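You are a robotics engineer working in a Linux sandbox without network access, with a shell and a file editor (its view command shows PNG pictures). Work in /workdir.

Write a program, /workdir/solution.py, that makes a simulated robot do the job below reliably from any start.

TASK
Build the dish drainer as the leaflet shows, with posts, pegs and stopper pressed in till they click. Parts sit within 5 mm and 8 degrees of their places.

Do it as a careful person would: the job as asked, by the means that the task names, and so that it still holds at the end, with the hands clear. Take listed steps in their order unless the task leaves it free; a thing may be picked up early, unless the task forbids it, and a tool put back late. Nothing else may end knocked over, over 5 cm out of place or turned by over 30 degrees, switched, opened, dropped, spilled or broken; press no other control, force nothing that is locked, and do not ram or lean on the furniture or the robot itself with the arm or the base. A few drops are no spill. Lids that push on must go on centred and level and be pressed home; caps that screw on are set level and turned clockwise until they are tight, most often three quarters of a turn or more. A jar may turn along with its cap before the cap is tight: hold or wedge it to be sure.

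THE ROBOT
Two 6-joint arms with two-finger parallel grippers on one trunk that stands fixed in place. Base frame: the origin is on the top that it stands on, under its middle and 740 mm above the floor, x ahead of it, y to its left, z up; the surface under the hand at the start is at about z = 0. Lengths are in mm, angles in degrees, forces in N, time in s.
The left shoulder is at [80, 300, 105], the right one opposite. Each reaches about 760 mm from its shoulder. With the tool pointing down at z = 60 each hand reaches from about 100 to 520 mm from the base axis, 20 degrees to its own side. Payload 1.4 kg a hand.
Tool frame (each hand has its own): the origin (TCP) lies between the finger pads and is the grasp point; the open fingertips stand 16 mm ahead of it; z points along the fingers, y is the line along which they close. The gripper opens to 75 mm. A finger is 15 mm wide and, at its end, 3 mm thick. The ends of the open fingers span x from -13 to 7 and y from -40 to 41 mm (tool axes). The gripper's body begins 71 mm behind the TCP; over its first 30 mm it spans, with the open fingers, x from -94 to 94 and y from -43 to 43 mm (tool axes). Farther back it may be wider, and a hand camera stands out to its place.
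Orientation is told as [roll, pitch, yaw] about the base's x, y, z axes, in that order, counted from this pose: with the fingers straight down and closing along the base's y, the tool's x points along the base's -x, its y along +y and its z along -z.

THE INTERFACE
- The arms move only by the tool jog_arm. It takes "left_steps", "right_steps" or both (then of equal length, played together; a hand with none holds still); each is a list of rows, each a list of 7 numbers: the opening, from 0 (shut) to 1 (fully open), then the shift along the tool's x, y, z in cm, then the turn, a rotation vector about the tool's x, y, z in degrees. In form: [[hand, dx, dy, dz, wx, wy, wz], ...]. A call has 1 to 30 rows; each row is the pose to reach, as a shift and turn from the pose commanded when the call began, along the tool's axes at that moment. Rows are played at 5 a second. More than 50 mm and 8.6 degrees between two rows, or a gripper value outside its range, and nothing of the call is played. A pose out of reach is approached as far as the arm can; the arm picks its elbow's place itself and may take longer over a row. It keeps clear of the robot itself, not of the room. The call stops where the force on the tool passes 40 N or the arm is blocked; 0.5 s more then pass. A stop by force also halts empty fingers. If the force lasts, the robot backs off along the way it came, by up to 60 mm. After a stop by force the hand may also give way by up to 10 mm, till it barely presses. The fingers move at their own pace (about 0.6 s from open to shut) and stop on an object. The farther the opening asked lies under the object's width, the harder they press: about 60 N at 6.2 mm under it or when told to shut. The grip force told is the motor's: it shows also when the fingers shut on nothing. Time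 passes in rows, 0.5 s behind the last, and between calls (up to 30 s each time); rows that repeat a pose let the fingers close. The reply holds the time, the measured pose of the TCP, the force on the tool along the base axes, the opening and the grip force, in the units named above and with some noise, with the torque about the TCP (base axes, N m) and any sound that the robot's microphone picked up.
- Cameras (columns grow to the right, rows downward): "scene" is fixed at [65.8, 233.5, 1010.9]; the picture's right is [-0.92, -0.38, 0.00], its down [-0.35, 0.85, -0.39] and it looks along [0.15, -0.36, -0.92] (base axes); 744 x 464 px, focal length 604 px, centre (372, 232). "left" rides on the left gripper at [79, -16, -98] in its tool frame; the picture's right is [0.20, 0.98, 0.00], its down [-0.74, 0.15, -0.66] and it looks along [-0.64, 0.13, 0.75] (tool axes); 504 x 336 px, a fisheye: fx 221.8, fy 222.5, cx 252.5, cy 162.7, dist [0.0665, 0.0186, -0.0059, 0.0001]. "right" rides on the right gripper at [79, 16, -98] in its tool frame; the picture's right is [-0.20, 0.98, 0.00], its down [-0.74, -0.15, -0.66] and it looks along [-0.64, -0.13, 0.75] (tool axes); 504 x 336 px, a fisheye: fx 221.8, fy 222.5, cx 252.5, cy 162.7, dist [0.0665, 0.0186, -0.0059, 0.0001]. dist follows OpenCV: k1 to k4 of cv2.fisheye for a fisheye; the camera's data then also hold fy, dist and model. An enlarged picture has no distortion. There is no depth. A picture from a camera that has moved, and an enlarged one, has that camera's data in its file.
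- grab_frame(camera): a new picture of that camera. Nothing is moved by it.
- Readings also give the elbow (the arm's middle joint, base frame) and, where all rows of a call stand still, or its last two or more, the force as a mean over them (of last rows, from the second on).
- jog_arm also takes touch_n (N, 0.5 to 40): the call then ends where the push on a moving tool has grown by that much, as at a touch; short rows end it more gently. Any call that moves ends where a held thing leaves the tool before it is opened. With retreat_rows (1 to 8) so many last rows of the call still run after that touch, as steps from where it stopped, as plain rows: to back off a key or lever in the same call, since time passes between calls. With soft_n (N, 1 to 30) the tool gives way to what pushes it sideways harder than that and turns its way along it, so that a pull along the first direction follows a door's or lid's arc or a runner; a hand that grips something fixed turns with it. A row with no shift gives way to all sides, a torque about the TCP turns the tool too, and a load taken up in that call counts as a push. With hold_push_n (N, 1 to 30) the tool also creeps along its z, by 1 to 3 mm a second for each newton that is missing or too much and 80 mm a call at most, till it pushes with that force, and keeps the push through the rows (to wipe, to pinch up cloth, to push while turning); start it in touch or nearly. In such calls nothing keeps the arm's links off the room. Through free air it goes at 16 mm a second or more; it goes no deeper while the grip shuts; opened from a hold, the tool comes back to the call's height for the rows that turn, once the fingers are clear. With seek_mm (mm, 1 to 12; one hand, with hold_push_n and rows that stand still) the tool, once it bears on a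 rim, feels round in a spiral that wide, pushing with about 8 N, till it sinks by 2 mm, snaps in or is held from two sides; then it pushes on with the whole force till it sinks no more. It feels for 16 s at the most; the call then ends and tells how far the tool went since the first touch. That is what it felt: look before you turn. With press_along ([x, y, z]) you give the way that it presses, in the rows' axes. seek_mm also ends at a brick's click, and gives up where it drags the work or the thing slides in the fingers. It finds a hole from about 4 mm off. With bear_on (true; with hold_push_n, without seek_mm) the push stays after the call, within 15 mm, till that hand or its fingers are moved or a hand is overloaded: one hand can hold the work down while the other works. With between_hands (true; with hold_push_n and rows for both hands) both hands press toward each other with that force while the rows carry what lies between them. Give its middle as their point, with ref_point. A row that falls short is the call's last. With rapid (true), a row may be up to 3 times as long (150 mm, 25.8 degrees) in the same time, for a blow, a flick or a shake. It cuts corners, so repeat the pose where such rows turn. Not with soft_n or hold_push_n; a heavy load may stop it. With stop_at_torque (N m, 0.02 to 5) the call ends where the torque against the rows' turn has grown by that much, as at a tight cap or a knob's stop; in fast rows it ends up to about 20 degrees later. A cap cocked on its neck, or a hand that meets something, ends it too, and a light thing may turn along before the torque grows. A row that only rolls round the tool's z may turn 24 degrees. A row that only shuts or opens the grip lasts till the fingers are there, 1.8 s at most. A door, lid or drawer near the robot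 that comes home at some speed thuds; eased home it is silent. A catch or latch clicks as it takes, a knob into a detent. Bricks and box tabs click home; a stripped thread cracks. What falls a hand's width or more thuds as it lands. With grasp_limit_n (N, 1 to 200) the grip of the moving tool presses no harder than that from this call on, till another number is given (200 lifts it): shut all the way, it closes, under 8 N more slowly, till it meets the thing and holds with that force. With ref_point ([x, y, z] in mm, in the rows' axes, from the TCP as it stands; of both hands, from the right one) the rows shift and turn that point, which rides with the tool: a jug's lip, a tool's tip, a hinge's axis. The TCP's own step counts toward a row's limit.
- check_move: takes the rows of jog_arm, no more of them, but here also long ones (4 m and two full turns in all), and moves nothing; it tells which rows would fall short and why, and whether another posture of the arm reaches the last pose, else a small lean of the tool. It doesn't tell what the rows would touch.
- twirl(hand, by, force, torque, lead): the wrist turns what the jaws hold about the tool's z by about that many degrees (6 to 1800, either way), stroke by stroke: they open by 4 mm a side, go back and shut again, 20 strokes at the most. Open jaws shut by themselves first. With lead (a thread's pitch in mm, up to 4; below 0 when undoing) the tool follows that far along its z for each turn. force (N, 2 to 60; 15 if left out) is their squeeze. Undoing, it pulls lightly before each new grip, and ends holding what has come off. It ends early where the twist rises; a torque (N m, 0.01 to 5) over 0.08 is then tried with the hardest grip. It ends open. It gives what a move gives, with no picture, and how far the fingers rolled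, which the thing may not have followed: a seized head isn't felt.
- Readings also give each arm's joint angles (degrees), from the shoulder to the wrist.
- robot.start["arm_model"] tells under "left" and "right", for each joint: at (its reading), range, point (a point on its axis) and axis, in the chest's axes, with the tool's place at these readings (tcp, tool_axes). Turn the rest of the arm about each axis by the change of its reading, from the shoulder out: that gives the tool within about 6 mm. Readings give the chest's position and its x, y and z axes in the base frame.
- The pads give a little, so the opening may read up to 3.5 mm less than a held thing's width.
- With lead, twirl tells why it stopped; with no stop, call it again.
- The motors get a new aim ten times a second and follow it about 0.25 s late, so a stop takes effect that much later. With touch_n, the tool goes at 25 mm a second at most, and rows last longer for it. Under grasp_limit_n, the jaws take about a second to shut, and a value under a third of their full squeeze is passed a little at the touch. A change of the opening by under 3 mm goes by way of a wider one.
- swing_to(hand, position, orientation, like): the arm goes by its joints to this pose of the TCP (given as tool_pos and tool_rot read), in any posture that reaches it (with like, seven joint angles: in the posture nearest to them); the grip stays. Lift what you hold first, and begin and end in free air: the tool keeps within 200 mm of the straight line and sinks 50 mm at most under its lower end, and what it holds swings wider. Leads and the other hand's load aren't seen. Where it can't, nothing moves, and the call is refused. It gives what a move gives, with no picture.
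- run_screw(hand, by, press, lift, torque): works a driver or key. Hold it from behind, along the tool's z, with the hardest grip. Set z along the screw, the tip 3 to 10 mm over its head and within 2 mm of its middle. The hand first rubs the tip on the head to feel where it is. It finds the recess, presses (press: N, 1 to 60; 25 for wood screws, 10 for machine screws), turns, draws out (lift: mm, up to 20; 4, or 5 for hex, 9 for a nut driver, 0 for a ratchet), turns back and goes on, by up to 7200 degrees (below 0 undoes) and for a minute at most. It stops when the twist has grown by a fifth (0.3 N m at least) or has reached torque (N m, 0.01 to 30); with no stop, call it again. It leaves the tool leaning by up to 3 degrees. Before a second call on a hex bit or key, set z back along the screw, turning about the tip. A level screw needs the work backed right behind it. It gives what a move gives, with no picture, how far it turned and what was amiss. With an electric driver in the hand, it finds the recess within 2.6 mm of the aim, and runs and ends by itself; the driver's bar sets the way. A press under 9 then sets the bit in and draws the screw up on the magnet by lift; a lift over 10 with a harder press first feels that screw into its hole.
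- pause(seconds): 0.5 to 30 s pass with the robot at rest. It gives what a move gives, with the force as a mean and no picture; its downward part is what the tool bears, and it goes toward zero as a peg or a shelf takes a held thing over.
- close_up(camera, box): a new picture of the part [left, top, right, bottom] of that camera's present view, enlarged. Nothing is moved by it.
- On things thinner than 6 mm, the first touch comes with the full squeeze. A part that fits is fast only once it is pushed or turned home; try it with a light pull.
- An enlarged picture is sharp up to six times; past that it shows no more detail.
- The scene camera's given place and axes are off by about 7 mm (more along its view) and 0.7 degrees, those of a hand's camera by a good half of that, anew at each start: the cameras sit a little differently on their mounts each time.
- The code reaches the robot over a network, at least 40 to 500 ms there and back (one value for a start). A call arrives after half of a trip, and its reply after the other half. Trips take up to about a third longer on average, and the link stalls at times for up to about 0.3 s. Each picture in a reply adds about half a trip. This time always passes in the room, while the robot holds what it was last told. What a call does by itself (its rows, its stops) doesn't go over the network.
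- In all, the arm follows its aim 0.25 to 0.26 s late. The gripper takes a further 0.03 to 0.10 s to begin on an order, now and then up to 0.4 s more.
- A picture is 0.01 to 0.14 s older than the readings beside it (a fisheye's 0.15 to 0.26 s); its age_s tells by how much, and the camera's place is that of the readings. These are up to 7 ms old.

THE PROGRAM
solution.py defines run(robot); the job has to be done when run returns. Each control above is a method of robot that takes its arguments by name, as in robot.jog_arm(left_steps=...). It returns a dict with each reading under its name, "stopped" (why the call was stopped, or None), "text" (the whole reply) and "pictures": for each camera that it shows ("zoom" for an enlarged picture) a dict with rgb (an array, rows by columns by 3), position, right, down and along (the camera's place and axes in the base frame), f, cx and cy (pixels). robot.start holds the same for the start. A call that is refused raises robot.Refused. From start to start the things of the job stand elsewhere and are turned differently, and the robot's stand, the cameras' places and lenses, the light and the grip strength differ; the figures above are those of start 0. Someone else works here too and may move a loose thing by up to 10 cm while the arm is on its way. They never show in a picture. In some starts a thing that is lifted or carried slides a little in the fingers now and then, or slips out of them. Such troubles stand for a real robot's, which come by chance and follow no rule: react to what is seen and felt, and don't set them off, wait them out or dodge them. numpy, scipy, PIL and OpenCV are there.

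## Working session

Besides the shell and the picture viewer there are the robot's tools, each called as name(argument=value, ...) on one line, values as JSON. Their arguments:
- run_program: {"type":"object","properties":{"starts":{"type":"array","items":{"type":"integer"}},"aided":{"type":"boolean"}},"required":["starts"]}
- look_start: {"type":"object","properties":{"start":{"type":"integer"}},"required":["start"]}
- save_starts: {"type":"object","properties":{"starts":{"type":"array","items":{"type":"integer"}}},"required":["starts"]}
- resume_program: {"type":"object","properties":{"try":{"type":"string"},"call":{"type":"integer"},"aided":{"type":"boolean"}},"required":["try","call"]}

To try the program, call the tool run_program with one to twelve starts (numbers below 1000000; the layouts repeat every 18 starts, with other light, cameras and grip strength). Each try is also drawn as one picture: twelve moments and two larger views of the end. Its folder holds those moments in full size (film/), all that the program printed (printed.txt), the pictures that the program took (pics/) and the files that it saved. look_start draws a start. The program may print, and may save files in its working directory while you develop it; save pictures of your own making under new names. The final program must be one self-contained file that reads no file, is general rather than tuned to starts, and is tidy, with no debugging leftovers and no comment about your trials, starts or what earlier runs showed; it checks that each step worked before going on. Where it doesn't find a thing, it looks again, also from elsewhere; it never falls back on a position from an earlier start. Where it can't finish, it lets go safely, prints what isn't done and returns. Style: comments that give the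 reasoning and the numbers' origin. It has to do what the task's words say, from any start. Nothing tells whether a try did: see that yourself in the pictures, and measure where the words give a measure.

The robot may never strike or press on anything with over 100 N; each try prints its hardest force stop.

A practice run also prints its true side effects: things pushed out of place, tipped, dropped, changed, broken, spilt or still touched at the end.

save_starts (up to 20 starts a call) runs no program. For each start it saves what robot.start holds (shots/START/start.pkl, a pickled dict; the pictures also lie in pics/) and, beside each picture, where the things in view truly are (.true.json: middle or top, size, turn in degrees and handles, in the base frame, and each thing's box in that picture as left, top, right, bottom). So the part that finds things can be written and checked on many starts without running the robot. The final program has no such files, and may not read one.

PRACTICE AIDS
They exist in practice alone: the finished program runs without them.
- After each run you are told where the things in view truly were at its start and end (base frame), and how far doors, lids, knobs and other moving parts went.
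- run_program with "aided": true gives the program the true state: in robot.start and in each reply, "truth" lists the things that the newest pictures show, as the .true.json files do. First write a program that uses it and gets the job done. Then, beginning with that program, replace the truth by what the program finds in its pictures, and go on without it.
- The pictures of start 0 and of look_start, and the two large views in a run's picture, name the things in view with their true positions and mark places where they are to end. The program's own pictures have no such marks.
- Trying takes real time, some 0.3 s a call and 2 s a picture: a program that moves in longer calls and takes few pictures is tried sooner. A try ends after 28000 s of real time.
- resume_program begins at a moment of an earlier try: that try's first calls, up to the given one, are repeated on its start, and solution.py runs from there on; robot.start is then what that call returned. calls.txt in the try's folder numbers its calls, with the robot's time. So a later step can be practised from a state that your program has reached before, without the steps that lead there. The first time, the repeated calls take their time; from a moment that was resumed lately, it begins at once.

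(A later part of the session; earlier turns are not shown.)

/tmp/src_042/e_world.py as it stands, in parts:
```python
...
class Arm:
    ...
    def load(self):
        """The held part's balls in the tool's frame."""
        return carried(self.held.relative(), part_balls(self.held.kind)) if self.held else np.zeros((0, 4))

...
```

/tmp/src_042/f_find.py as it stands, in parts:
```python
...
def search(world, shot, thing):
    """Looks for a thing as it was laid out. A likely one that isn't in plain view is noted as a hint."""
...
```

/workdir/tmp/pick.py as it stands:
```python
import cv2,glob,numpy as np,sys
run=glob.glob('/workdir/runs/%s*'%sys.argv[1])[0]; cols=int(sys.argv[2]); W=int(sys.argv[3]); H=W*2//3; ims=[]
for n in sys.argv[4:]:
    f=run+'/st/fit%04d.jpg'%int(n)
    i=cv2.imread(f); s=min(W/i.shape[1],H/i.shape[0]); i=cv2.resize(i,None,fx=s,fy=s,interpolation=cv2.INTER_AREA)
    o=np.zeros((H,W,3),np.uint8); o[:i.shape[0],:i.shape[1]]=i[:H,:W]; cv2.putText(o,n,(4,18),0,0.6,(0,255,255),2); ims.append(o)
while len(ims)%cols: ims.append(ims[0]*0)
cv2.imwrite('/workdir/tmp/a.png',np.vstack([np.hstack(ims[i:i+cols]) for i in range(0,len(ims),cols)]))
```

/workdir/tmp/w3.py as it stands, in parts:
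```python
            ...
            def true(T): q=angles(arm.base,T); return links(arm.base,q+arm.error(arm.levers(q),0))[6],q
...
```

```bash
cd /workdir && export OMP_NUM_THREADS=1 OPENBLAS_NUM_THREADS=1; python3 - <<'E'
import re
for l in open('/workdir/tmp/t30.txt').read().split('\n')[1:]:
    m=re.search(r"\) \(([\d.]+), (\d+), \((\d+), (\d+)\)",l)
    if m:
        sh,tot,a,b=float(m[1]),int(m[2]),int(m[3]),int(m[4])
        if sh<0.85 or b<6 or a<0.5*b: print(l)
E
python3 tmp/pick.py 042_start170 3 640 13 17 29 32 38 41
```

```text
('036_start129', 288, 'long rail') (1.0, 146, (0, 0), [], np.float64(1.0))
('036_start143', 298, 'long rail') (1.0, 132, (3, 3), [], np.float64(1.0))
('037_start112', 323, 'long rail') (1.0, 150, (0, 0), [], np.float64(1.0))
('037_start123', 310, 'long rail') (1.0, 158, (0, 0), [], np.float64(1.0))
('040_start131', 351, 'long rail') (0.82, 188, (8, 11), [(0.32, 1.0, 249)], np.float64(1.0))
('040_start139', 292, 'long rail') (1.0, 150, (0, 0), [], np.float64(1.0))
('040_start141', 338, 'long rail') (1.0, 138, (0, 0), [], np.float64(1.0))
('040_start142', 350, 'long rail') (1.0, 133, (3, 3), [], np.float64(1.0))
('040_start147', 334, 'long rail') (0.96, 156, (0, 0), [], np.float64(1.0))
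('041_start148', 289, 'long rail') (1.0, 133, (0, 0), [], np.float64(1.0))
('041_start155', 442, 'short rail') (0.84, 141, (13, 13), [(0.41, 0.98, 188)], np.float64(1.0))
('041_start157', 312, 'long rail') (1.0, 142, (0, 0), [], np.float64(1.0))
('041_start166', 323, 'long rail') (1.0, 140, (0, 0), [], np.float64(1.0))
('042_start159', 306, 'long rail') (1.0, 148, (0, 0), [], np.float64(1.0))
('042_start161', 334, 'long rail') (1.0, 152, (0, 0), [], np.float64(1.0))
('042_start161', 357, 'long rail') (1.0, 147, (0, 0), [], np.float64(1.0))
('042_start164', 314, 'long rail') (0.49, 96, (0, 9), [(0.99, 0.98, 172)], np.float64(1.0))
('042_start164', 316, 'long rail') (0.8, 103, (0, 9), [(1.0, 1.0, 169)], np.float64(1.0))
('042_start164', 463, 'long rail') (0.85, 98, (0, 9), [(1.02, 1.19, 163)], np.float64(1.0))
('042_start164', 683, 'long rail') (0.83, 76, (0, 8), [(0.98, 0.97, 167)], np.float64(1.0))
('042_start164', 794, 'long rail') (0.85, 88, (0, 8), [(0.86, 0.91, 166)], np.float64(1.0))
('042_start165', 296, 'long rail') (0.97, 144, (0, 0), [], np.float64(1.0))
```

View /workdir/tmp/a.png

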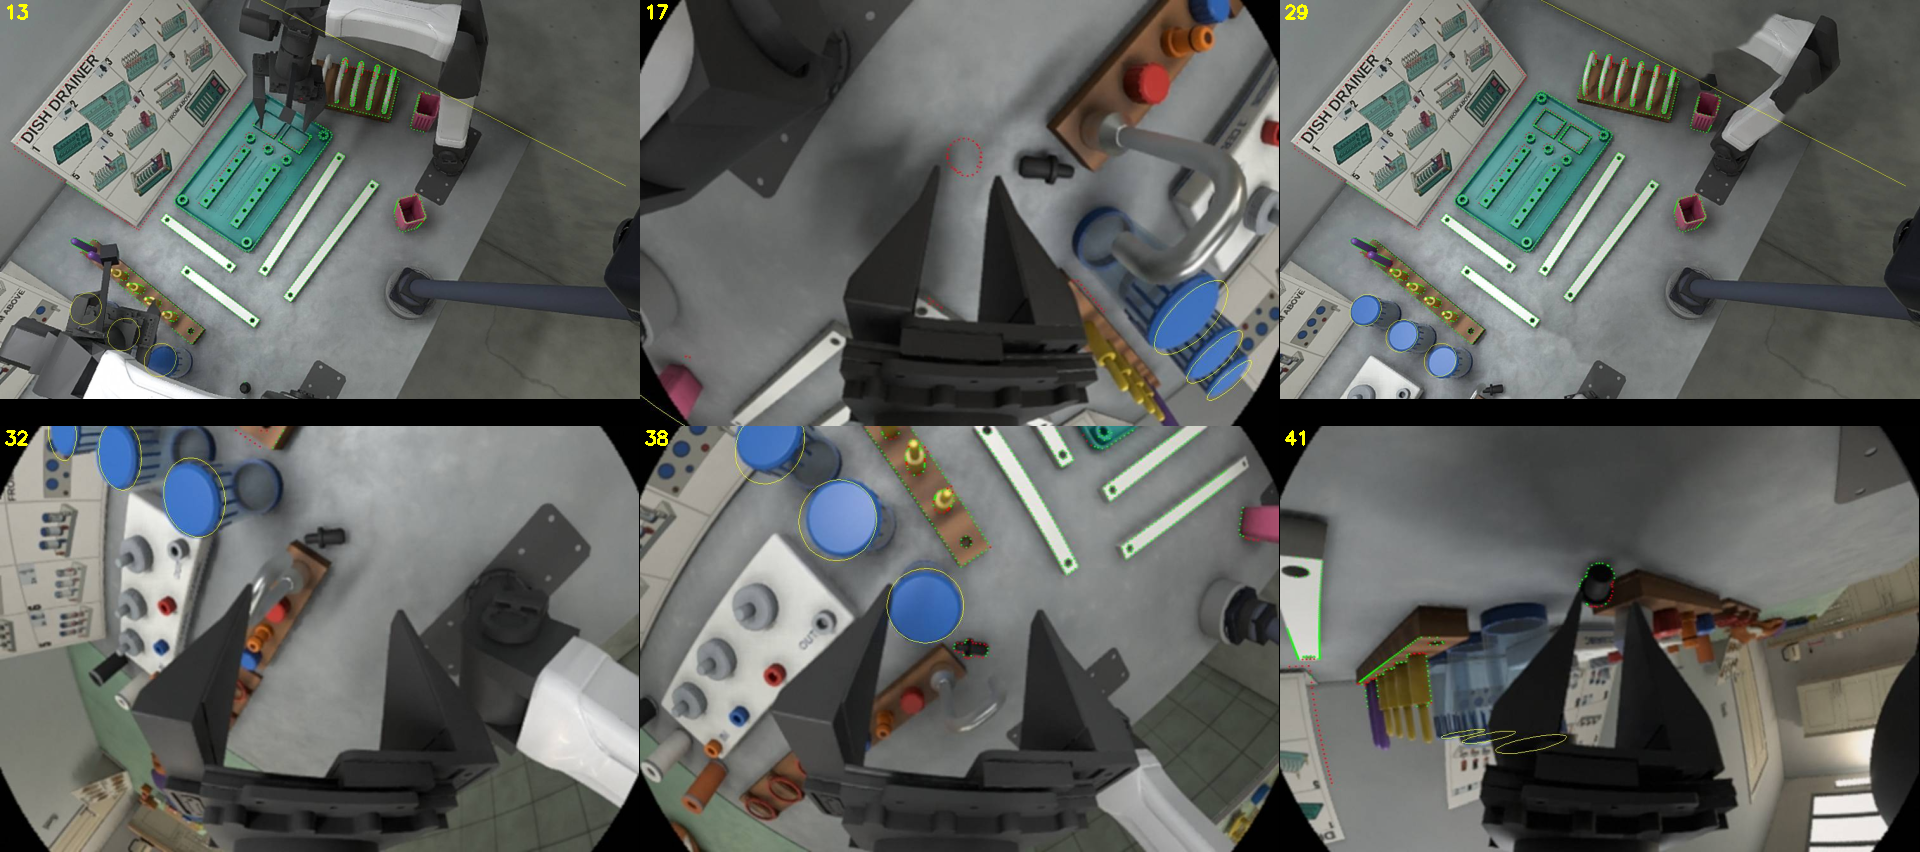

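```bash
cd /workdir && export OMP_NUM_THREADS=1 OPENBLAS_NUM_THREADS=1; sed -n 1,215p src/g_plan.py; python3 - <<'E'
import json,glob
for i in range(18):
    seen={}
    for c in ['scene','left','right']:
        for t in json.load(open(f'/workdir/shots/{i}/pics/000_{c}.true.json'))['things']: seen[(t['name'],tuple(t['centre']))]=t
    js=sorted([t['centre'] for t in seen.values() if 'jar' in t['name'] or 'cartridge' in t['name'] or 'housing' in t['name']])
    print(i,[(t['name'],t['centre'],t.get('size'),t.get('turn')) for t in seen.values() if 'spout' in t['name'] or 'holder' in t['name'] and 'wf' in t['name']], js[:1])
print([ (t['name'],t['centre'],t.get('size')) for t in seen.values() if t['name'].startswith('wf')])
E
```

```text
# ---------------------------------------------------------------- planning

FAR = 40.0    # gaps wider than this don't matter
HOVER = 14.0  # a part arrives this far above its hole
# A rail is let go a little above its seat, since the fingertips reach almost to its underside.
EARLY = {'long rail': 1.0, 'short rail': 4.5}


def solid_gaps(balls, solids):
    gaps = np.full(len(balls), FAR)
    for T, half, r in solids:
        d = np.abs((balls[:, :3] - T[:3, 3]) @ T[:3, :3]) - half
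        gaps = np.minimum(gaps, np.linalg.norm(np.maximum(d, 0), axis=1) + np.minimum(d.max(1), 0) - r - balls[:, 3])
    return gaps


def placed(kind, T):
    return [(T @ S, half, r) for S, half, r in SOLIDS[kind]]


def hidden(world, point, eyes, but):
    """Which of these cameras have a known thing in their line of sight to the point."""
    line = (point + unit(eyes - point)[:, None] * np.arange(15, 150, 5)[:, None]).reshape(-1, 3)
    solids = [solid for kind, _, T in world.standing([but]) if gap(T, pose(point))[0] < 200 for solid in placed(kind, T)]
    return solid_gaps(np.c_[line, np.zeros(len(line))], solids).reshape(len(eyes), -1).min(1) < 4


class Room:
    """All that one arm has to keep clear of, as groups of solids."""

    def __init__(self, world, arm, but=(), other_arm=True):
        self.arm = arm
        things = [t for t in world.known() if t not in but and t.parent is not arm]
        other = world.other(arm)
        groups = [placed(t.kind, t.pose()) for t in things]
        groups += [MAST, FEET[other.name]]
        if other_arm:
            groups.append([slab(b[:3], [b[3] + 15] * 3, b[3] + 15) for b in other.bulk(other.true_angles(), False)])
        else:  # wherever it is sent, its upper arm stands about here
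            groups.append([rod(other.base + [0, 0, 100], other.base + [0, 0, 400], 125)])
        if world.jars:  # the jars, a tap's spout in front of them, and beyond them the rest of that kit with its leaflet
            front, edge, _ = np.min(world.jars, 0)
            groups += [placed('jar', flat(x, y)) for x, y, _ in world.jars] + [placed('spout', flat(front - 82, edge))]
            groups.append([slab((420, edge + 330, 0), (280, 300, 140)), slab((640, edge + 300, 0), (110, 300, 270))])
        if not world.leaflet.known:  # its foot is nowhere nearer than 480
            groups += [placed('leaflet', flat(480, y)) for y in (-400, 0, 400)]
        a, b = world.wall or np.array([(0, -440, 0), (1, -440, 0)])  # if unseen, as near as the arm's foot allows
        groups.append([slab(a - (0, 95, 0), (900, 100, 2000), 0, rz(math.degrees(math.atan2(*(b - a)[1::-1]))))])
        groups.append([slab((780, 0, 0), (100, 2000, 2000))])  # the back wall, nowhere nearer than 680
        self.groups = groups
        self.bounds = []
        for solids in groups:
            reach = np.array([[T[:3, 3] + s * (np.abs(T[:3, :3]) @ half + r) for s in (-1, 1)] for T, half, r in solids])
            self.bounds.append((reach[:, 0].min(0) - FAR, reach[:, 1].max(0) + FAR))

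    def gaps(self, q, opening, load=None):
        """For each posture: the gap to each group; to the trunk and the upper arm, truly and as the robot sees it; to the table."""
        hand, limbs = self.arm.balls(q, opening)
        frames = links(self.arm.base, q)
        if load is not None:
            hand = np.concatenate([hand, carried(frames[6], load)], 1)
        balls = np.concatenate([hand, limbs], 1).reshape(-1, 4)
        low, high = (balls[:, :3] - balls[:, 3:]).T, (balls[:, :3] + balls[:, 3:]).T
        columns = []
        for solids, (lo, hi) in zip(self.groups, self.bounds):
            near = np.flatnonzero((low[2] < hi[2]) & (high[0] > lo[0]) & (low[0] < hi[0]) & (high[1] > lo[1]) & (low[1] < hi[1]))
            gaps = np.full(len(balls), FAR)
            if len(near):
                gaps[near] = solid_gaps(balls[near], solids)
            columns.append(gaps.reshape(len(q), -1).min(1))
        commanded = links(self.arm.base, self.arm.reading_for(q))
        for part, joints, solids in ((hand, frames, FEET[self.arm.name]),
                                     (carried(commanded[6], GUARDED_HAND[self.arm.side]), commanded, GUARDED_TRUNK)):
            columns.append(solid_gaps(part.reshape(-1, 4), solids).reshape(len(q), -1).min(1))
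            up = (part[..., :3] - joints[1][:, None, :3, 3]) @ joints[1][:, :3, :3]
            up[..., 2] -= np.clip(up[..., 2], 0, UPPER)
            columns.append((np.linalg.norm(up, axis=-1) - part[..., 3] - UPPER_RADIUS).min(1))
        # Fingertips may graze the table; the big parts stay well above it.
        columns.append((balls[:, 2] - balls[:, 3] + np.where(balls[:, 3] < 15, 1.5, -6)).reshape(len(q), -1).min(1))
        return np.minimum(np.stack(columns, 1), FAR)

    def leeway(self, q):
        return leeway(q - self.arm.belief.x[self.arm.own[:6]])

    def way_up(self, q, height, opening):
        """Postures that raise the hand by that height: plumb, by the shoulder or by the elbow, whichever keeps clearest."""
        base, rises = self.arm.base, np.linspace(0, height, int(height / 15) + 2)[1:]
        ways = [np.array([lifted(base, q, rise, joint) for rise in rises]) for joint in (1, 2)]
        ways.append(angles(base, np.array([raised(links(base, q)[6], rise) for rise in rises])))
        return min(ways, key=lambda way: (np.maximum(20 - self.gaps(way, opening, self.arm.load()), 0) ** 2).sum()
                   + 1e5 * (self.leeway(way).min() < min(self.leeway(q), 3) - 1))

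    def detours(self, start, goal):
        """Via points to try: none; up to one level and across; and ever wilder ones by chance."""
        base, rng, tries = self.arm.base, np.random.default_rng(0), [[]]
        ends = [(q, links(base, q)[6]) for q in (start, goal)]
        for level in np.arange(min(T[2, 3] for _, T in ends) + 15, 330, 15):
            rises = [(q, T, level - T[2, 3]) for q, T in ends if level > T[2, 3] + 5]
            swung = [lifted(base, q, rise) for q, _, rise in rises]
            plumb = [angles(base, raised(T, rise)) for _, T, rise in rises]
            tries += [[a if self.leeway(a) > 3 else b for a, b in zip(plumb, swung)], swung]
        for k in range(400):  # raising the shoulder or the elbow lifts the hand
            size = math.radians(3 + k / 8)
            lifts = [-size * rng.uniform([0, -0.3, -0.5, 0, 0, 0], [0, 1.3, 1.3, 0, 0, 0])
                     + size * rng.normal(size=6) * [0.2, 0, 0, 0.4, 0.3, 0.5] * (k % 2) for _ in range(2)]
            shares = rng.uniform(0, 0.3, 2) * (k % 3 == 0)
            tries.append([start + shares[0] * (goal - start) + lifts[0], goal + shares[1] * (start - goal) + lifts[1]])
        return [np.array([start, *[np.clip(v, JOINT_LOW + 0.1, JOINT_HIGH - 0.1) for v in vias], goal]) for vias in tries]

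    def route(self, start, goal, opening, load):
        """A free way from start to goal, as legs of joint angles with the gap at each; None if there is none."""
        base, ends = self.arm.base, np.array([start, goal])
        end_gaps = self.gaps(ends, opening, load).min(1)
        if end_gaps[1] < -4:
            log('  route blocked', np.round(self.gaps(ends, opening, load)[1]))  # dbg
            return None
        end_points, least = links(base, ends)[6][:, :3, 3], min(end_gaps.min() - 1.5, 6)

        def leg(a, b, step):
            q = np.linspace(a, b, int(sweep(base, a, b) / step) + 2)
            return q, self.gaps(q, opening, load).min(1)

        def lack(q, gaps):
            """The mm missing to a gap of 22. Near an end that is itself tight, it is enough for the gap to grow."""
            away = np.linalg.norm(links(base, q)[6][:, None, :3, 3] - end_points, axis=-1)
            return max((np.minimum((end_gaps + 0.12 * away).min(1) - 1.5, 22) - gaps).max(), 0) + 100 * (gaps.min() < least)

        def effort(stops):
            """What a way's height and winding are worth in such mm. A part is carried low, as it may fall."""
            return links(base, stops)[6][:, 2, 3].max() / (15 if len(load) else 50) + np.abs(np.diff(stops, axis=0)).sum()

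        best = np.inf, None
        for cost, stops in sorted([(effort(stops), stops) for stops in self.detours(start, goal)], key=lambda way: way[0]):
            if cost >= best[0]:
                break
            worst = 0.0
            for step in (14, 5):  # coarsely first, which rules most ways out
                legs = []
                for a, b in zip(stops, stops[1:]):
                    if cost + worst < best[0]:
                        legs.append(leg(a, b, step))
                        worst = max(worst, lack(*legs[-1]))
            if cost + worst < best[0]:
                best = cost + worst, legs
        log('  route', len(best[1]), round(max(lack(*l) for l in best[1]), 1), round(min(g.min() for _, g in best[1]), 1), end_gaps, end_points[:, 2], round(max(links(base, q)[6][:, 2, 3].max() for q, _ in best[1])), len(load) > 0)  # dbg
        return best[1] if min(gaps.min() for _, gaps in best[1]) >= least else None


def sweep(base, a, b):
    """About how far, in mm, the hand's parts travel from posture a to b."""
    T = links(base, np.linspace(a, b, 4))[6]
    shift = np.linalg.norm(np.diff(T[:, :3, 3], axis=0), axis=1).sum()
    return max(shift, 160 * np.abs(b - a).max())


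class Grasp:
    """The tool's pose in the part's frame, the part's width there, and how much less it is liked."""

    def __init__(self, kind, G, width, cost, spare=6.0):
        self.kind, self.G, self.width, self.cost = kind, G, width, cost
        self.opening = min(width + 2 * spare, 75.0)

    def moved(self, G):
        return Grasp(self.kind, G, self.width, self.cost, (self.opening - self.width) / 2)

    @cached_property
    def back(self):
        """How far back along its axis the open hand is clear of the part by more than it may be off."""
        balls = finger_balls(self.opening)
        balls = np.vstack([balls, balls * [1, 0, 1, 1]])
        return next((d for d in range(30, 90, 6)
                     if solid_gaps(carried(self.G @ pose((0, 0, -d)), balls), SOLIDS[self.kind]).min() > 10), 90)

    @cached_property
    def balls(self):
        """The hand, open and shut, in the part's frame. Its big parts get a margin."""
        palm = palm_balls(self.opening, 0) + [0, 0, 0, 10]
        return carried(self.G, np.vstack([finger_balls(self.opening), finger_balls(self.width), palm]))


def rail_grasps(kind, step, leans, width, height, turn):
    """Across a rail that is that wide and high as it lies, with the fingertips 3 mm short of the table."""
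    hole, found = TIPS[kind][0, 0], []
    for x in np.linspace(4 - hole, hole - 4, int(2 * hole / step) + 1):
        for lean in leans:
            z = 3 + 16 * math.cos(math.radians(lean)) + 6 * abs(math.sin(math.radians(lean))) - height / 2
            # Near the middle, an error in the hand's turn counts least; the camera sees 80 mm to its side.
            cost = (lean / 30) ** 2 + (x / 75) ** 2 + 0.7 * soft(x + hole, 70, 100) + abs(turn) / 30
            found.append(Grasp(kind, pose((x, 0, RAIL / 2), rx(turn)) @ tool_pose((0, 0, z), 0, lean), width, cost, 4.0))
    return found


def upright_grasps(kind):
    found = []
    if kind in PLUGGED:
        # Height, width there, and a cost: high grips guide the plug less well and are for tight places.
        spots = {'post': [(44, 16, 0)], 'peg': [(50, 15.7, 0), (68, 15, 0.3), (86, 14.5, 0.8)],
                 'stopper': [(38, 15.6, 0), (42, 15.6, 2), (46, 15.6, 5)]}[kind]
        found = [Grasp(kind, tool_pose((0, 0, height), 0, lean), width, cost + ((lean - 12) / 18) ** 2, 4 if cost > 1 else 6)
                 for height, width, cost in spots for lean in (-20, -10, 0, 5, 10, 20, 28, 35, 42, 50)]
    elif kind == 'hoop':  # across the top bar, about which the hand may also roll
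        for y, z, rolls in ((0, 74, (0, 15, -15, 30, -30, 42, -42)), (-30, 69, (0,)), (30, 69, (0,))):
            found += [Grasp(kind, pose((0, y, z), ry(roll)) @ tool_pose((0, 0, 0), 90, lean), 10,
                            ((lean - 5) / 25) ** 2 + (roll / 25) ** 2 + abs(y) / 30, 4.5)
                      for roll in rolls for lean in (-30, -15, 0, 10, 20, 30, 40)]
    elif kind == 'cup':  # round the whole cup, or pinching one wall
        for yaw, half in ((0, 27), (90, 23)):
            for lean in (-30, -15, 0, 12, 24, 35, 45):
                cost = ((lean - 8) / 25) ** 2
                found.append(Grasp(kind, tool_pose((0, 0, 74), yaw, lean), 2 * half, cost))
                found += [Grasp(kind, flat(0, 0, yaw) @ tool_pose((0, s * (half - 1.5), 79), 0, lean), 2.5, cost + 1.5, 7)
                          for s in (1, -1)]
    else:
0 [] []
1 [] []
2 [] []
3 [] []
4 [] []
5 [] []
6 [] []
7 [] []
8 [] []
9 [] []
10 [] []
11 [] []
12 [] []
13 [] []
14 [] []
15 [] []
16 [] []
17 [] []
[]
```

```bash
cd /workdir && export OMP_NUM_THREADS=1 OPENBLAS_NUM_THREADS=1; grep -n "spout\|'jar'" src/c_parts.py; sed -n 215,491p src/g_plan.py; python3 tmp/pick.py 042_start170 2 900 12 17 35 38
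```

```text
124:    'jar': Shape('blue', [turned((31, 0), (31, 105), (25, 110))]),
177:    'jar': [slab((0, 0, 50), (19, 32, 62), 12, rz(turn)) for turn in (0, 60, 120)],
178:    'spout': rods([(0, 3, 106), (0, 6, 122), (0, 30, 134)], 6),
    else:
        found = rail_grasps(kind, 14, (-30, -15, 0, 12, 24, 35, 45), 18, RAIL, 0)
    return found


def lying_grasps(kind):
    """Grasps for a part that has toppled. The other hand then has to take it over."""
    if kind in RAILS:
        return [g for turn in (90, -90) for g in rail_grasps(kind, 39, (-25, 0, 25), RAIL, 18, turn)]
    # Where on the part, the hand's heading, the width there, and how high that spot lies above the table.
    spots = {'stopper': [((0, 0, 2.5), 0, 10, 11), ((0, 0, 30), 0, 15.6, 8)],
             'post': [((0, 0, z), 0, width, 8) for z, width in ((5, 10), (24, 16), (43, 16), (72, 8.2))],
             'peg': [((0, 0, z), 0, width, 7.5) for z, width in ((24, 16.7), (55, 15.5), (88, 14.4))],
             'hoop': [((0, y, z), 0, 10, 5.5) for y in (LEG, -LEG) for z in (25, 45)],
             'cup': [((0, 0, z), yaw, width, 20) for z in (18, 50) for yaw, width in ((0, 51), (90, 43))]}[kind]
    found = []
    for at, yaw, width, height in spots:
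        for slant in (-30, -15, 0, 15, 30):
            reach = min((height - 1 - 6 * abs(math.sin(math.radians(slant)))) / math.cos(math.radians(slant)), 16)
            found += [Grasp(kind, tool_pose(at, yaw, side * (90 + slant)) @ pose((0, 0, reach - 16)), width,
                            3 + (slant / 25) ** 2, 5) for side in (1, -1)]
    if kind == 'hoop':
        found += [Grasp(kind, pose((0, 0, 75.5), ry(roll)) @ tool_pose((0, 0, 12.5), 90, lean), 10, 3.5, 5)
                  for roll in (90, -90) for lean in (-15, 0, 15)]
    upside_down = {'cup': [(8, 0, 50), (8, 90, 42)], 'stopper': [(-5, 0, 10)]}  # height on the part, heading, width
    found += [Grasp(kind, tool_pose((0, 0, z), yaw, 180 + slant), width, 3 + (slant / 25) ** 2)
              for z, yaw, width in upside_down.get(kind, []) for slant in (-30, -15, 0, 15, 30)]
    return found


@cache
def grasps(kind):
    return upright_grasps(kind) + lying_grasps(kind)


def spins(kind, step):
    """The turns after which a part looks the same."""
    return np.array([flat(0, 0, a) for a in np.arange(0, 360, step if kind in PLUGGED else 180)])


def crowding(gaps, ease):
    """A cost for gaps under 10 mm. The last column is the table, which fingertips may come close to."""
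    blocked = (gaps.min(1) < 0.5 - ease) | (gaps[:, -1] < -2.5)
    eased = gaps + np.eye(gaps.shape[1])[-1] * 7
    return np.where(blocked, np.inf, 6 * (np.maximum(1 - eased / 10, 0) ** 2).sum(1))


def rate(world, arm, part, T, options, lift, ease=0.0):
    """For each grasp: the cost of handling the part at pose T, and the best of its spins.

    All shapes have a few mm of margin; `ease` gives up that much of it, and some of the joints' leeway.
    """
    turns, bold = spins(part.kind, 7.5 if ease else 15), min(ease, 3)
    room = Room(world, arm, [part], other_arm=False)
    costs = np.full((len(options), len(turns)), np.inf)
    own = placed(part.kind, T)
    for k, grasp in enumerate(options):
        at, balls = T @ turns @ grasp.G, carried(T @ turns, grasp.balls[grasp.balls[:, 3] < 12])
        ok = np.flatnonzero((at[:, 2, 2] < -0.55) & ((balls[..., 2] - balls[..., 3]).min(1) > -1 - bold))
        if not len(ok):
            continue
        steps = [at @ pose((0, 0, -share * grasp.back)) for share in (0, 0.5, 1)] + [raised(at, lift / 2), raised(at, lift)]
        q = angles(arm.base, np.array(steps))
        room_left = room.leeway(q).min(0)
        ok = ok[room_left[ok] > 4 - bold]
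        if not len(ok):
            continue
        cost = 3 * soft(room_left[ok], 18, 4) ** 2 + ((q[0, ok, 4:] / [0.8, 1.6]) ** 2).sum(1)
        empty = q[:3, ok].reshape(-1, 6)
        itself = solid_gaps(arm.balls(empty, grasp.opening)[0].reshape(-1, 4), own).reshape(3, len(ok), -1).min((0, 2))
        gaps = np.vstack([room.gaps(empty, grasp.opening), room.gaps(q[3:, ok].reshape(-1, 6), grasp.width)])
        cost += crowding(gaps.reshape(5, len(ok), -1).min(0), ease)
        if part.kind in PLUGGED:  # the hand's camera should see the plug
            cost += 4 * hidden(world, T[:3, 3] + (0, 0, lift - 5), (steps[-1][ok] @ arm.camera.local)[:, :3, 3], part)
        costs[k, ok] = np.where(itself > 1 - bold, cost, np.inf)
    return costs.min(1), turns[costs.argmin(1)]


def lift_of(part):
    """How far a part has to rise to be clear of its hole, or of what it rests on."""
    return 12 + (DEPTH[part.kind] if part.parent or part.astray else 10)


def rate_putting(world, arm, part, seat, options, ease=0.0):
    early = EARLY.get(part.kind, 0.0)
    return rate(world, arm, part, raised(world.tray.pose() @ seat, early), options, DEPTH[part.kind] + HOVER - early, ease)


def ball_gap(A, B):
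    return (cdist(A[:, :3], B[:, :3]) - A[:, 3:] - B[:, 3]).min()


def sharing(first, second):
    """For each spin of the second grasp: the cost of having both hands on the part."""
    gaps = np.array([ball_gap(first.balls, B) for B in carried(spins(first.kind, 45), second.balls)])
    return np.where(gaps > 1, 10 + 8 * soft(gaps, 14, 0) ** 2, np.inf)


@cache
def sharing_table(kind):
    options = grasps(kind)
    table = np.full((len(options),) * 2, np.inf)
    for i, j in zip(*np.triu_indices(len(options), 1)):
        table[i, j] = table[j, i] = sharing(options[i], options[j]).min()
    return table


def onward(world, arm, part, seat, handovers, ease):
    """For each grasp in this arm: the cost of getting the part into its seat with up to so many handovers."""
    options = grasps(part.kind)
    costs = rate_putting(world, arm, part, seat, options, ease)[0]
    if handovers:
        later = onward(world, world.other(arm), part, seat, handovers - 1, ease)
        costs = np.minimum(costs, (sharing_table(part.kind) + later).min(1))
    return costs + [grasp.cost for grasp in options]


class Plan:
    """One arm takes a part; `spin` turns the part's frame to the grasp's. In a handover, the giver has a posture too."""

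    def __init__(self, cost, part, arm, grasp, spin, giving=None):
        self.cost, self.part, self.arm, self.grasp, self.spin, self.giving = cost, part, arm, grasp, spin, giving
        self.back = grasp.back if giving is None else grasp.back + 25

    def at(self, short=0.0):
        """The tool's pose at the grasp, or that far short of it."""
        return self.part.pose() @ self.spin @ self.grasp.G @ pose((0, 0, -short))

    def opening(self, world):
        """The opening that leaves the fingers as far from the part as from its neighbours, up to 9 mm."""
        if self.giving is not None:
            return self.grasp.opening
        room = Room(world, self.arm, [self.part], other_arm=False)
        q = angles(self.arm.base, np.array([self.at(share * self.back) for share in (0, 0.5, 1)]))
        options = np.minimum(np.linspace(self.grasp.opening, self.grasp.width + 18, 6), 75)
        return float(max(options, key=lambda wide: min((wide - self.grasp.width) / 2, room.gaps(q, wide)[:, :-1].min() - 2)))

    def blind(self, world):
        """Whether something hides a loose part from the hand's camera just before the grasp."""
        part, eye = self.part, (self.at(self.back) @ self.arm.camera.local)[None, :3, 3]
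        return part.parent is None and hidden(world, part.middle(part.pose()), eye, part)[0]

    def pinches_more(self, world):
        """Whether the fingertips would also shut on something beside the part, such as a wall of the tray."""
        half = self.opening(world) / 2
        between = carried(self.at(), [(0, y, 13, 0.5) for y in np.linspace(-half, half, 40)])
        return any(solid_gaps(between, placed(t.kind, t.pose())).min() < 0 for t in world.known() if t is not self.part)


def plan_picking(world, part, seat, handovers, ease, tried):
    """The cheapest way over both arms and all grasps to pick up a part for that seat, or None.

    `tried` lists the arms and grasps planned for that seat so far; a second try costs more, and there is no third.
    """
    plans, options = [], grasps(part.kind)
    for arm in world.arms.values():
        total, turns = rate(world, arm, part, part.pose(), options, lift_of(part), ease)
        if np.isfinite(total).any():
            total += onward(world, arm, part, seat, handovers, ease)
            total = (total + 1) * [{0: 1, 1: 2.5}.get(tried.count((arm, g)), np.inf) for g in options]
            plans += [Plan(float(total[k]), part, arm, options[k], turns[k]) for k in np.flatnonzero(np.isfinite(total))]
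    plans.sort(key=lambda plan: plan.cost + 10 * plan.blind(world))
    return next((plan for plan in plans if not plan.pinches_more(world)), None)


def meeting_place(world, giver, held, grasp, spin):
    """A plan for the other arm to take the giver's part with that grasp, somewhere in the air; or None."""
    taker, part, n = world.other(giver), giver.held, 6000
    rng = np.random.default_rng(0)
    T = np.tile(np.eye(4), (n, 1, 1))
    T[:, :3, :3], T[:, :3, 3] = Rotation.random(n, rng).as_matrix(), rng.uniform((220, -120, 150), (380, 120, 300), (n, 3))
    back = pose((0, 0, -grasp.back - 25))
    moves = [(arm, angles(arm.base, np.array([T @ G, T @ G @ back])), Room(world, arm, [part], False))
             for arm, G in ((giver, held.G), (taker, spin @ grasp.G))]
    room_left = np.min([room.leeway(q).min(0) for _, q, room in moves], 0)
    # Low and near the robot, a part that falls does least harm.
    cost = 3 * soft(room_left, 45, 8) ** 2 + T[:, 2, 3] / 150 + T[:, 0, 3] / 150
    for k in np.argsort(np.where(room_left > 8, cost, np.inf))[:min(80, (room_left > 8).sum())]:
        giving, (taking, waiting) = moves[0][1][0, k], moves[1][1][:, k]
        if (all(room.gaps(q[:, k], 60, arm.load()).min() > 25 for arm, q, room in moves)
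                and ball_gap(np.vstack(taker.balls(waiting, grasp.opening)), giver.bulk(giving, False)) > 19
                and ball_gap(taker.balls(taking, grasp.opening)[1], giver.bulk(giving)) > 25
                and ball_gap(giver.balls(giving, held.opening)[1], taker.bulk(taking)) > 25):
            return Plan(float(cost[k]), part, taker, grasp, spin, giving)
    return None


def plan_handover(world, giver, held, seat):
    """How the other arm takes over the giver's part so that it gets nearer to its seat, or None."""
    part = giver.held
    options, turns = grasps(part.kind), spins(part.kind, 45)
    shared = np.array([sharing(held, grasp) for grasp in options])
    for ease in (0.0, 3.0):
        total = shared + onward(world, world.other(giver), part, seat, 1, ease)[:, None]
        for k in np.argsort(total, axis=None)[:min(30, np.isfinite(total).sum())]:
            plan = meeting_place(world, giver, held, options[k // len(turns)], turns[k % len(turns)])
            if plan:
                return plan
    return None


def plan_unloading(world, arm, standing):
    """A tool pose that brings the held part down to just above an empty piece of the table, or None.

    With `standing` the part is upright there; else it comes down as it is held.
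    """
    spots = GRID[::10, ::10].reshape(-1, 2)
    spots = spots[(spots[:, 0] > 110) & (spots[:, 1] < world.left_edge() - 70) & (np.linalg.norm(spots - arm.base[:2], axis=1) < 520)]
    facing = np.array([flat(*p, math.degrees(math.atan2(*(p - arm.base[:2])[::-1]))) for p in spots])
    if standing:
        holds = [flat(0, 0, turn) @ inv(arm.held.relative()) for turn in range(0, 360, 20)]
    else:
        holds = [tool_pose((0, 0, 0), turn, lean) for lean in (0, 20) for turn in range(-90, 91, 30)]
    balls, room, best = np.vstack([arm.load(), finger_balls(arm.opening)]), Room(world, arm, other_arm=False), (-9, None)
    for hold in holds:
        down = carried(hold, balls)
        T = facing @ raised(hold, 1.5 - (down[:, 2] - down[:, 3]).min())
        q = angles(arm.base, np.array([T, raised(T, 50)]))
        ok = np.flatnonzero(room.leeway(q).min(0) > 8)
        if len(ok):
            gaps = room.gaps(q[:, ok].reshape(-1, 6), arm.opening + 14, arm.load()).reshape(2, len(ok), -1).min(0)
            gaps = np.where(gaps[:, -1] > 1, gaps[:, :-1].min(1), 0)
            # Roomy, at a handy reach, and towards the middle, where both arms get at it.
            merit = (gaps - np.abs(spots[ok, 1]) / 100 - np.abs(np.linalg.norm(spots[ok] - arm.base[:2], axis=1) - 340) / 15
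                     - 3 * (q[0, ok, 4:] ** 2).sum(1))
            merit[gaps < 4] = -np.inf
            best = max(best, (merit.max(), T[ok[merit.argmax()]]), key=lambda option: option[0])
    return best[1]


def vantage(world, arm, point, seed, distance, unlike=None):
    """A posture from which the hand's camera has the point in plain view, with its cost; or None.

    It looks past the other arm if that one is at work, and from another side than a camera at `unlike`.
    """
    rng, n = np.random.default_rng(seed), 5000
    other = world.other(arm)
    slant, far = np.radians(rng.uniform(0, 65 if other.held else 50, n)), distance * rng.uniform(0.75, 1.3, n)
    looks = Rotation.from_euler('ZYZ', np.c_[rng.uniform(0, 2 * np.pi, n), np.pi - slant,
                                             rng.uniform(0, 2 * np.pi, n)]).as_matrix()
    C = np.tile(np.eye(4), (n, 1, 1))
    C[:, :3, 3] = point - looks[:, :, 2] * far[:, None]
    C[:, :3, :3] = looks @ rx(-19)  # the clear part of the picture lies 19 degrees above its middle
    T = C @ inv(arm.camera.local)
    q = angles(arm.base, T)
    room = Room(world, arm, other_arm=bool(other.held))
    cost = ((slant / 0.45) ** 2 + ((far / distance - 1) / 0.25) ** 2 + ((q[:, 4:] / [0.7, 2.0]) ** 2).sum(1)
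            + 0.4 * np.abs(q - arm.q).max(1) + 4 * soft(-arm.side * T[:, 1, 3], 0, 150) + rng.uniform(0, 0.5, n))
    if unlike is not None:
        cost += 8 * soft(looks[:, :, 2] @ unit(point - unlike), 0.6, 0.95)
    # At 150 mm the fingers pass over all that may stand unseen on the table.
    ok = np.flatnonzero((room.leeway(q) > 6) & (T[:, 2, 3] > 150) & (T[:, 0, 3] < 480))
    if other.held:
        balls = np.vstack(other.balls(other.true_angles(), other.opening))
        along = np.maximum((point - balls[:, :3]) @ looks[ok, :, 2].T, 0)
        aside = np.sqrt(np.maximum(((point - balls[:, :3]) ** 2).sum(1)[:, None] - along ** 2, 0))
        ok = ok[(aside - balls[:, 3:] > 6 + 0.08 * along).all(0)]
    if unlike is not None and len(ok):
        cost[ok] += 12 * hidden(world, point, C[ok, :3, 3], other.held)
    ok = ok[np.argsort(cost[ok])[:150]]
    if len(ok):
        ok = ok[room.gaps(q[ok], 75).min(1) > 25]
    return (float(cost[ok[0]]), q[ok[0]]) if len(ok) else None


def arm_gap(a, qa, b, qb):
    """The least gap between arm a in each of its postures and arm b in any of its own."""
    return np.array([ball_gap(A, b.bulk(qb).reshape(-1, 4)) for A in a.bulk(qa)])


def parking(world, arm, heading, postures):
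    """A high, drawn-in posture near that heading which leaves the other arm room for its postures."""
    q = np.radians([[h, shoulder, elbow, 92, 0, 0] for h in range(-90, 91, 10) for shoulder, elbow in ((-14, 92), (-45, 90))])
    want = 0.5 * (arm.q[0] + 0.3 * arm.side) if heading is None else math.radians(heading)
    gaps = Room(world, arm, other_arm=False).gaps(q, 75, arm.load()).min(1)
    cost = np.abs(q[:, 0] - want) - 0.3 * q[:, 1] + 10 * soft(gaps, 35, 0) ** 2 + 100 * (gaps < 8)
    return q[(cost + 10 * soft(arm_gap(arm, q, world.other(arm), postures), 120, 0) ** 2).argmin()]
```

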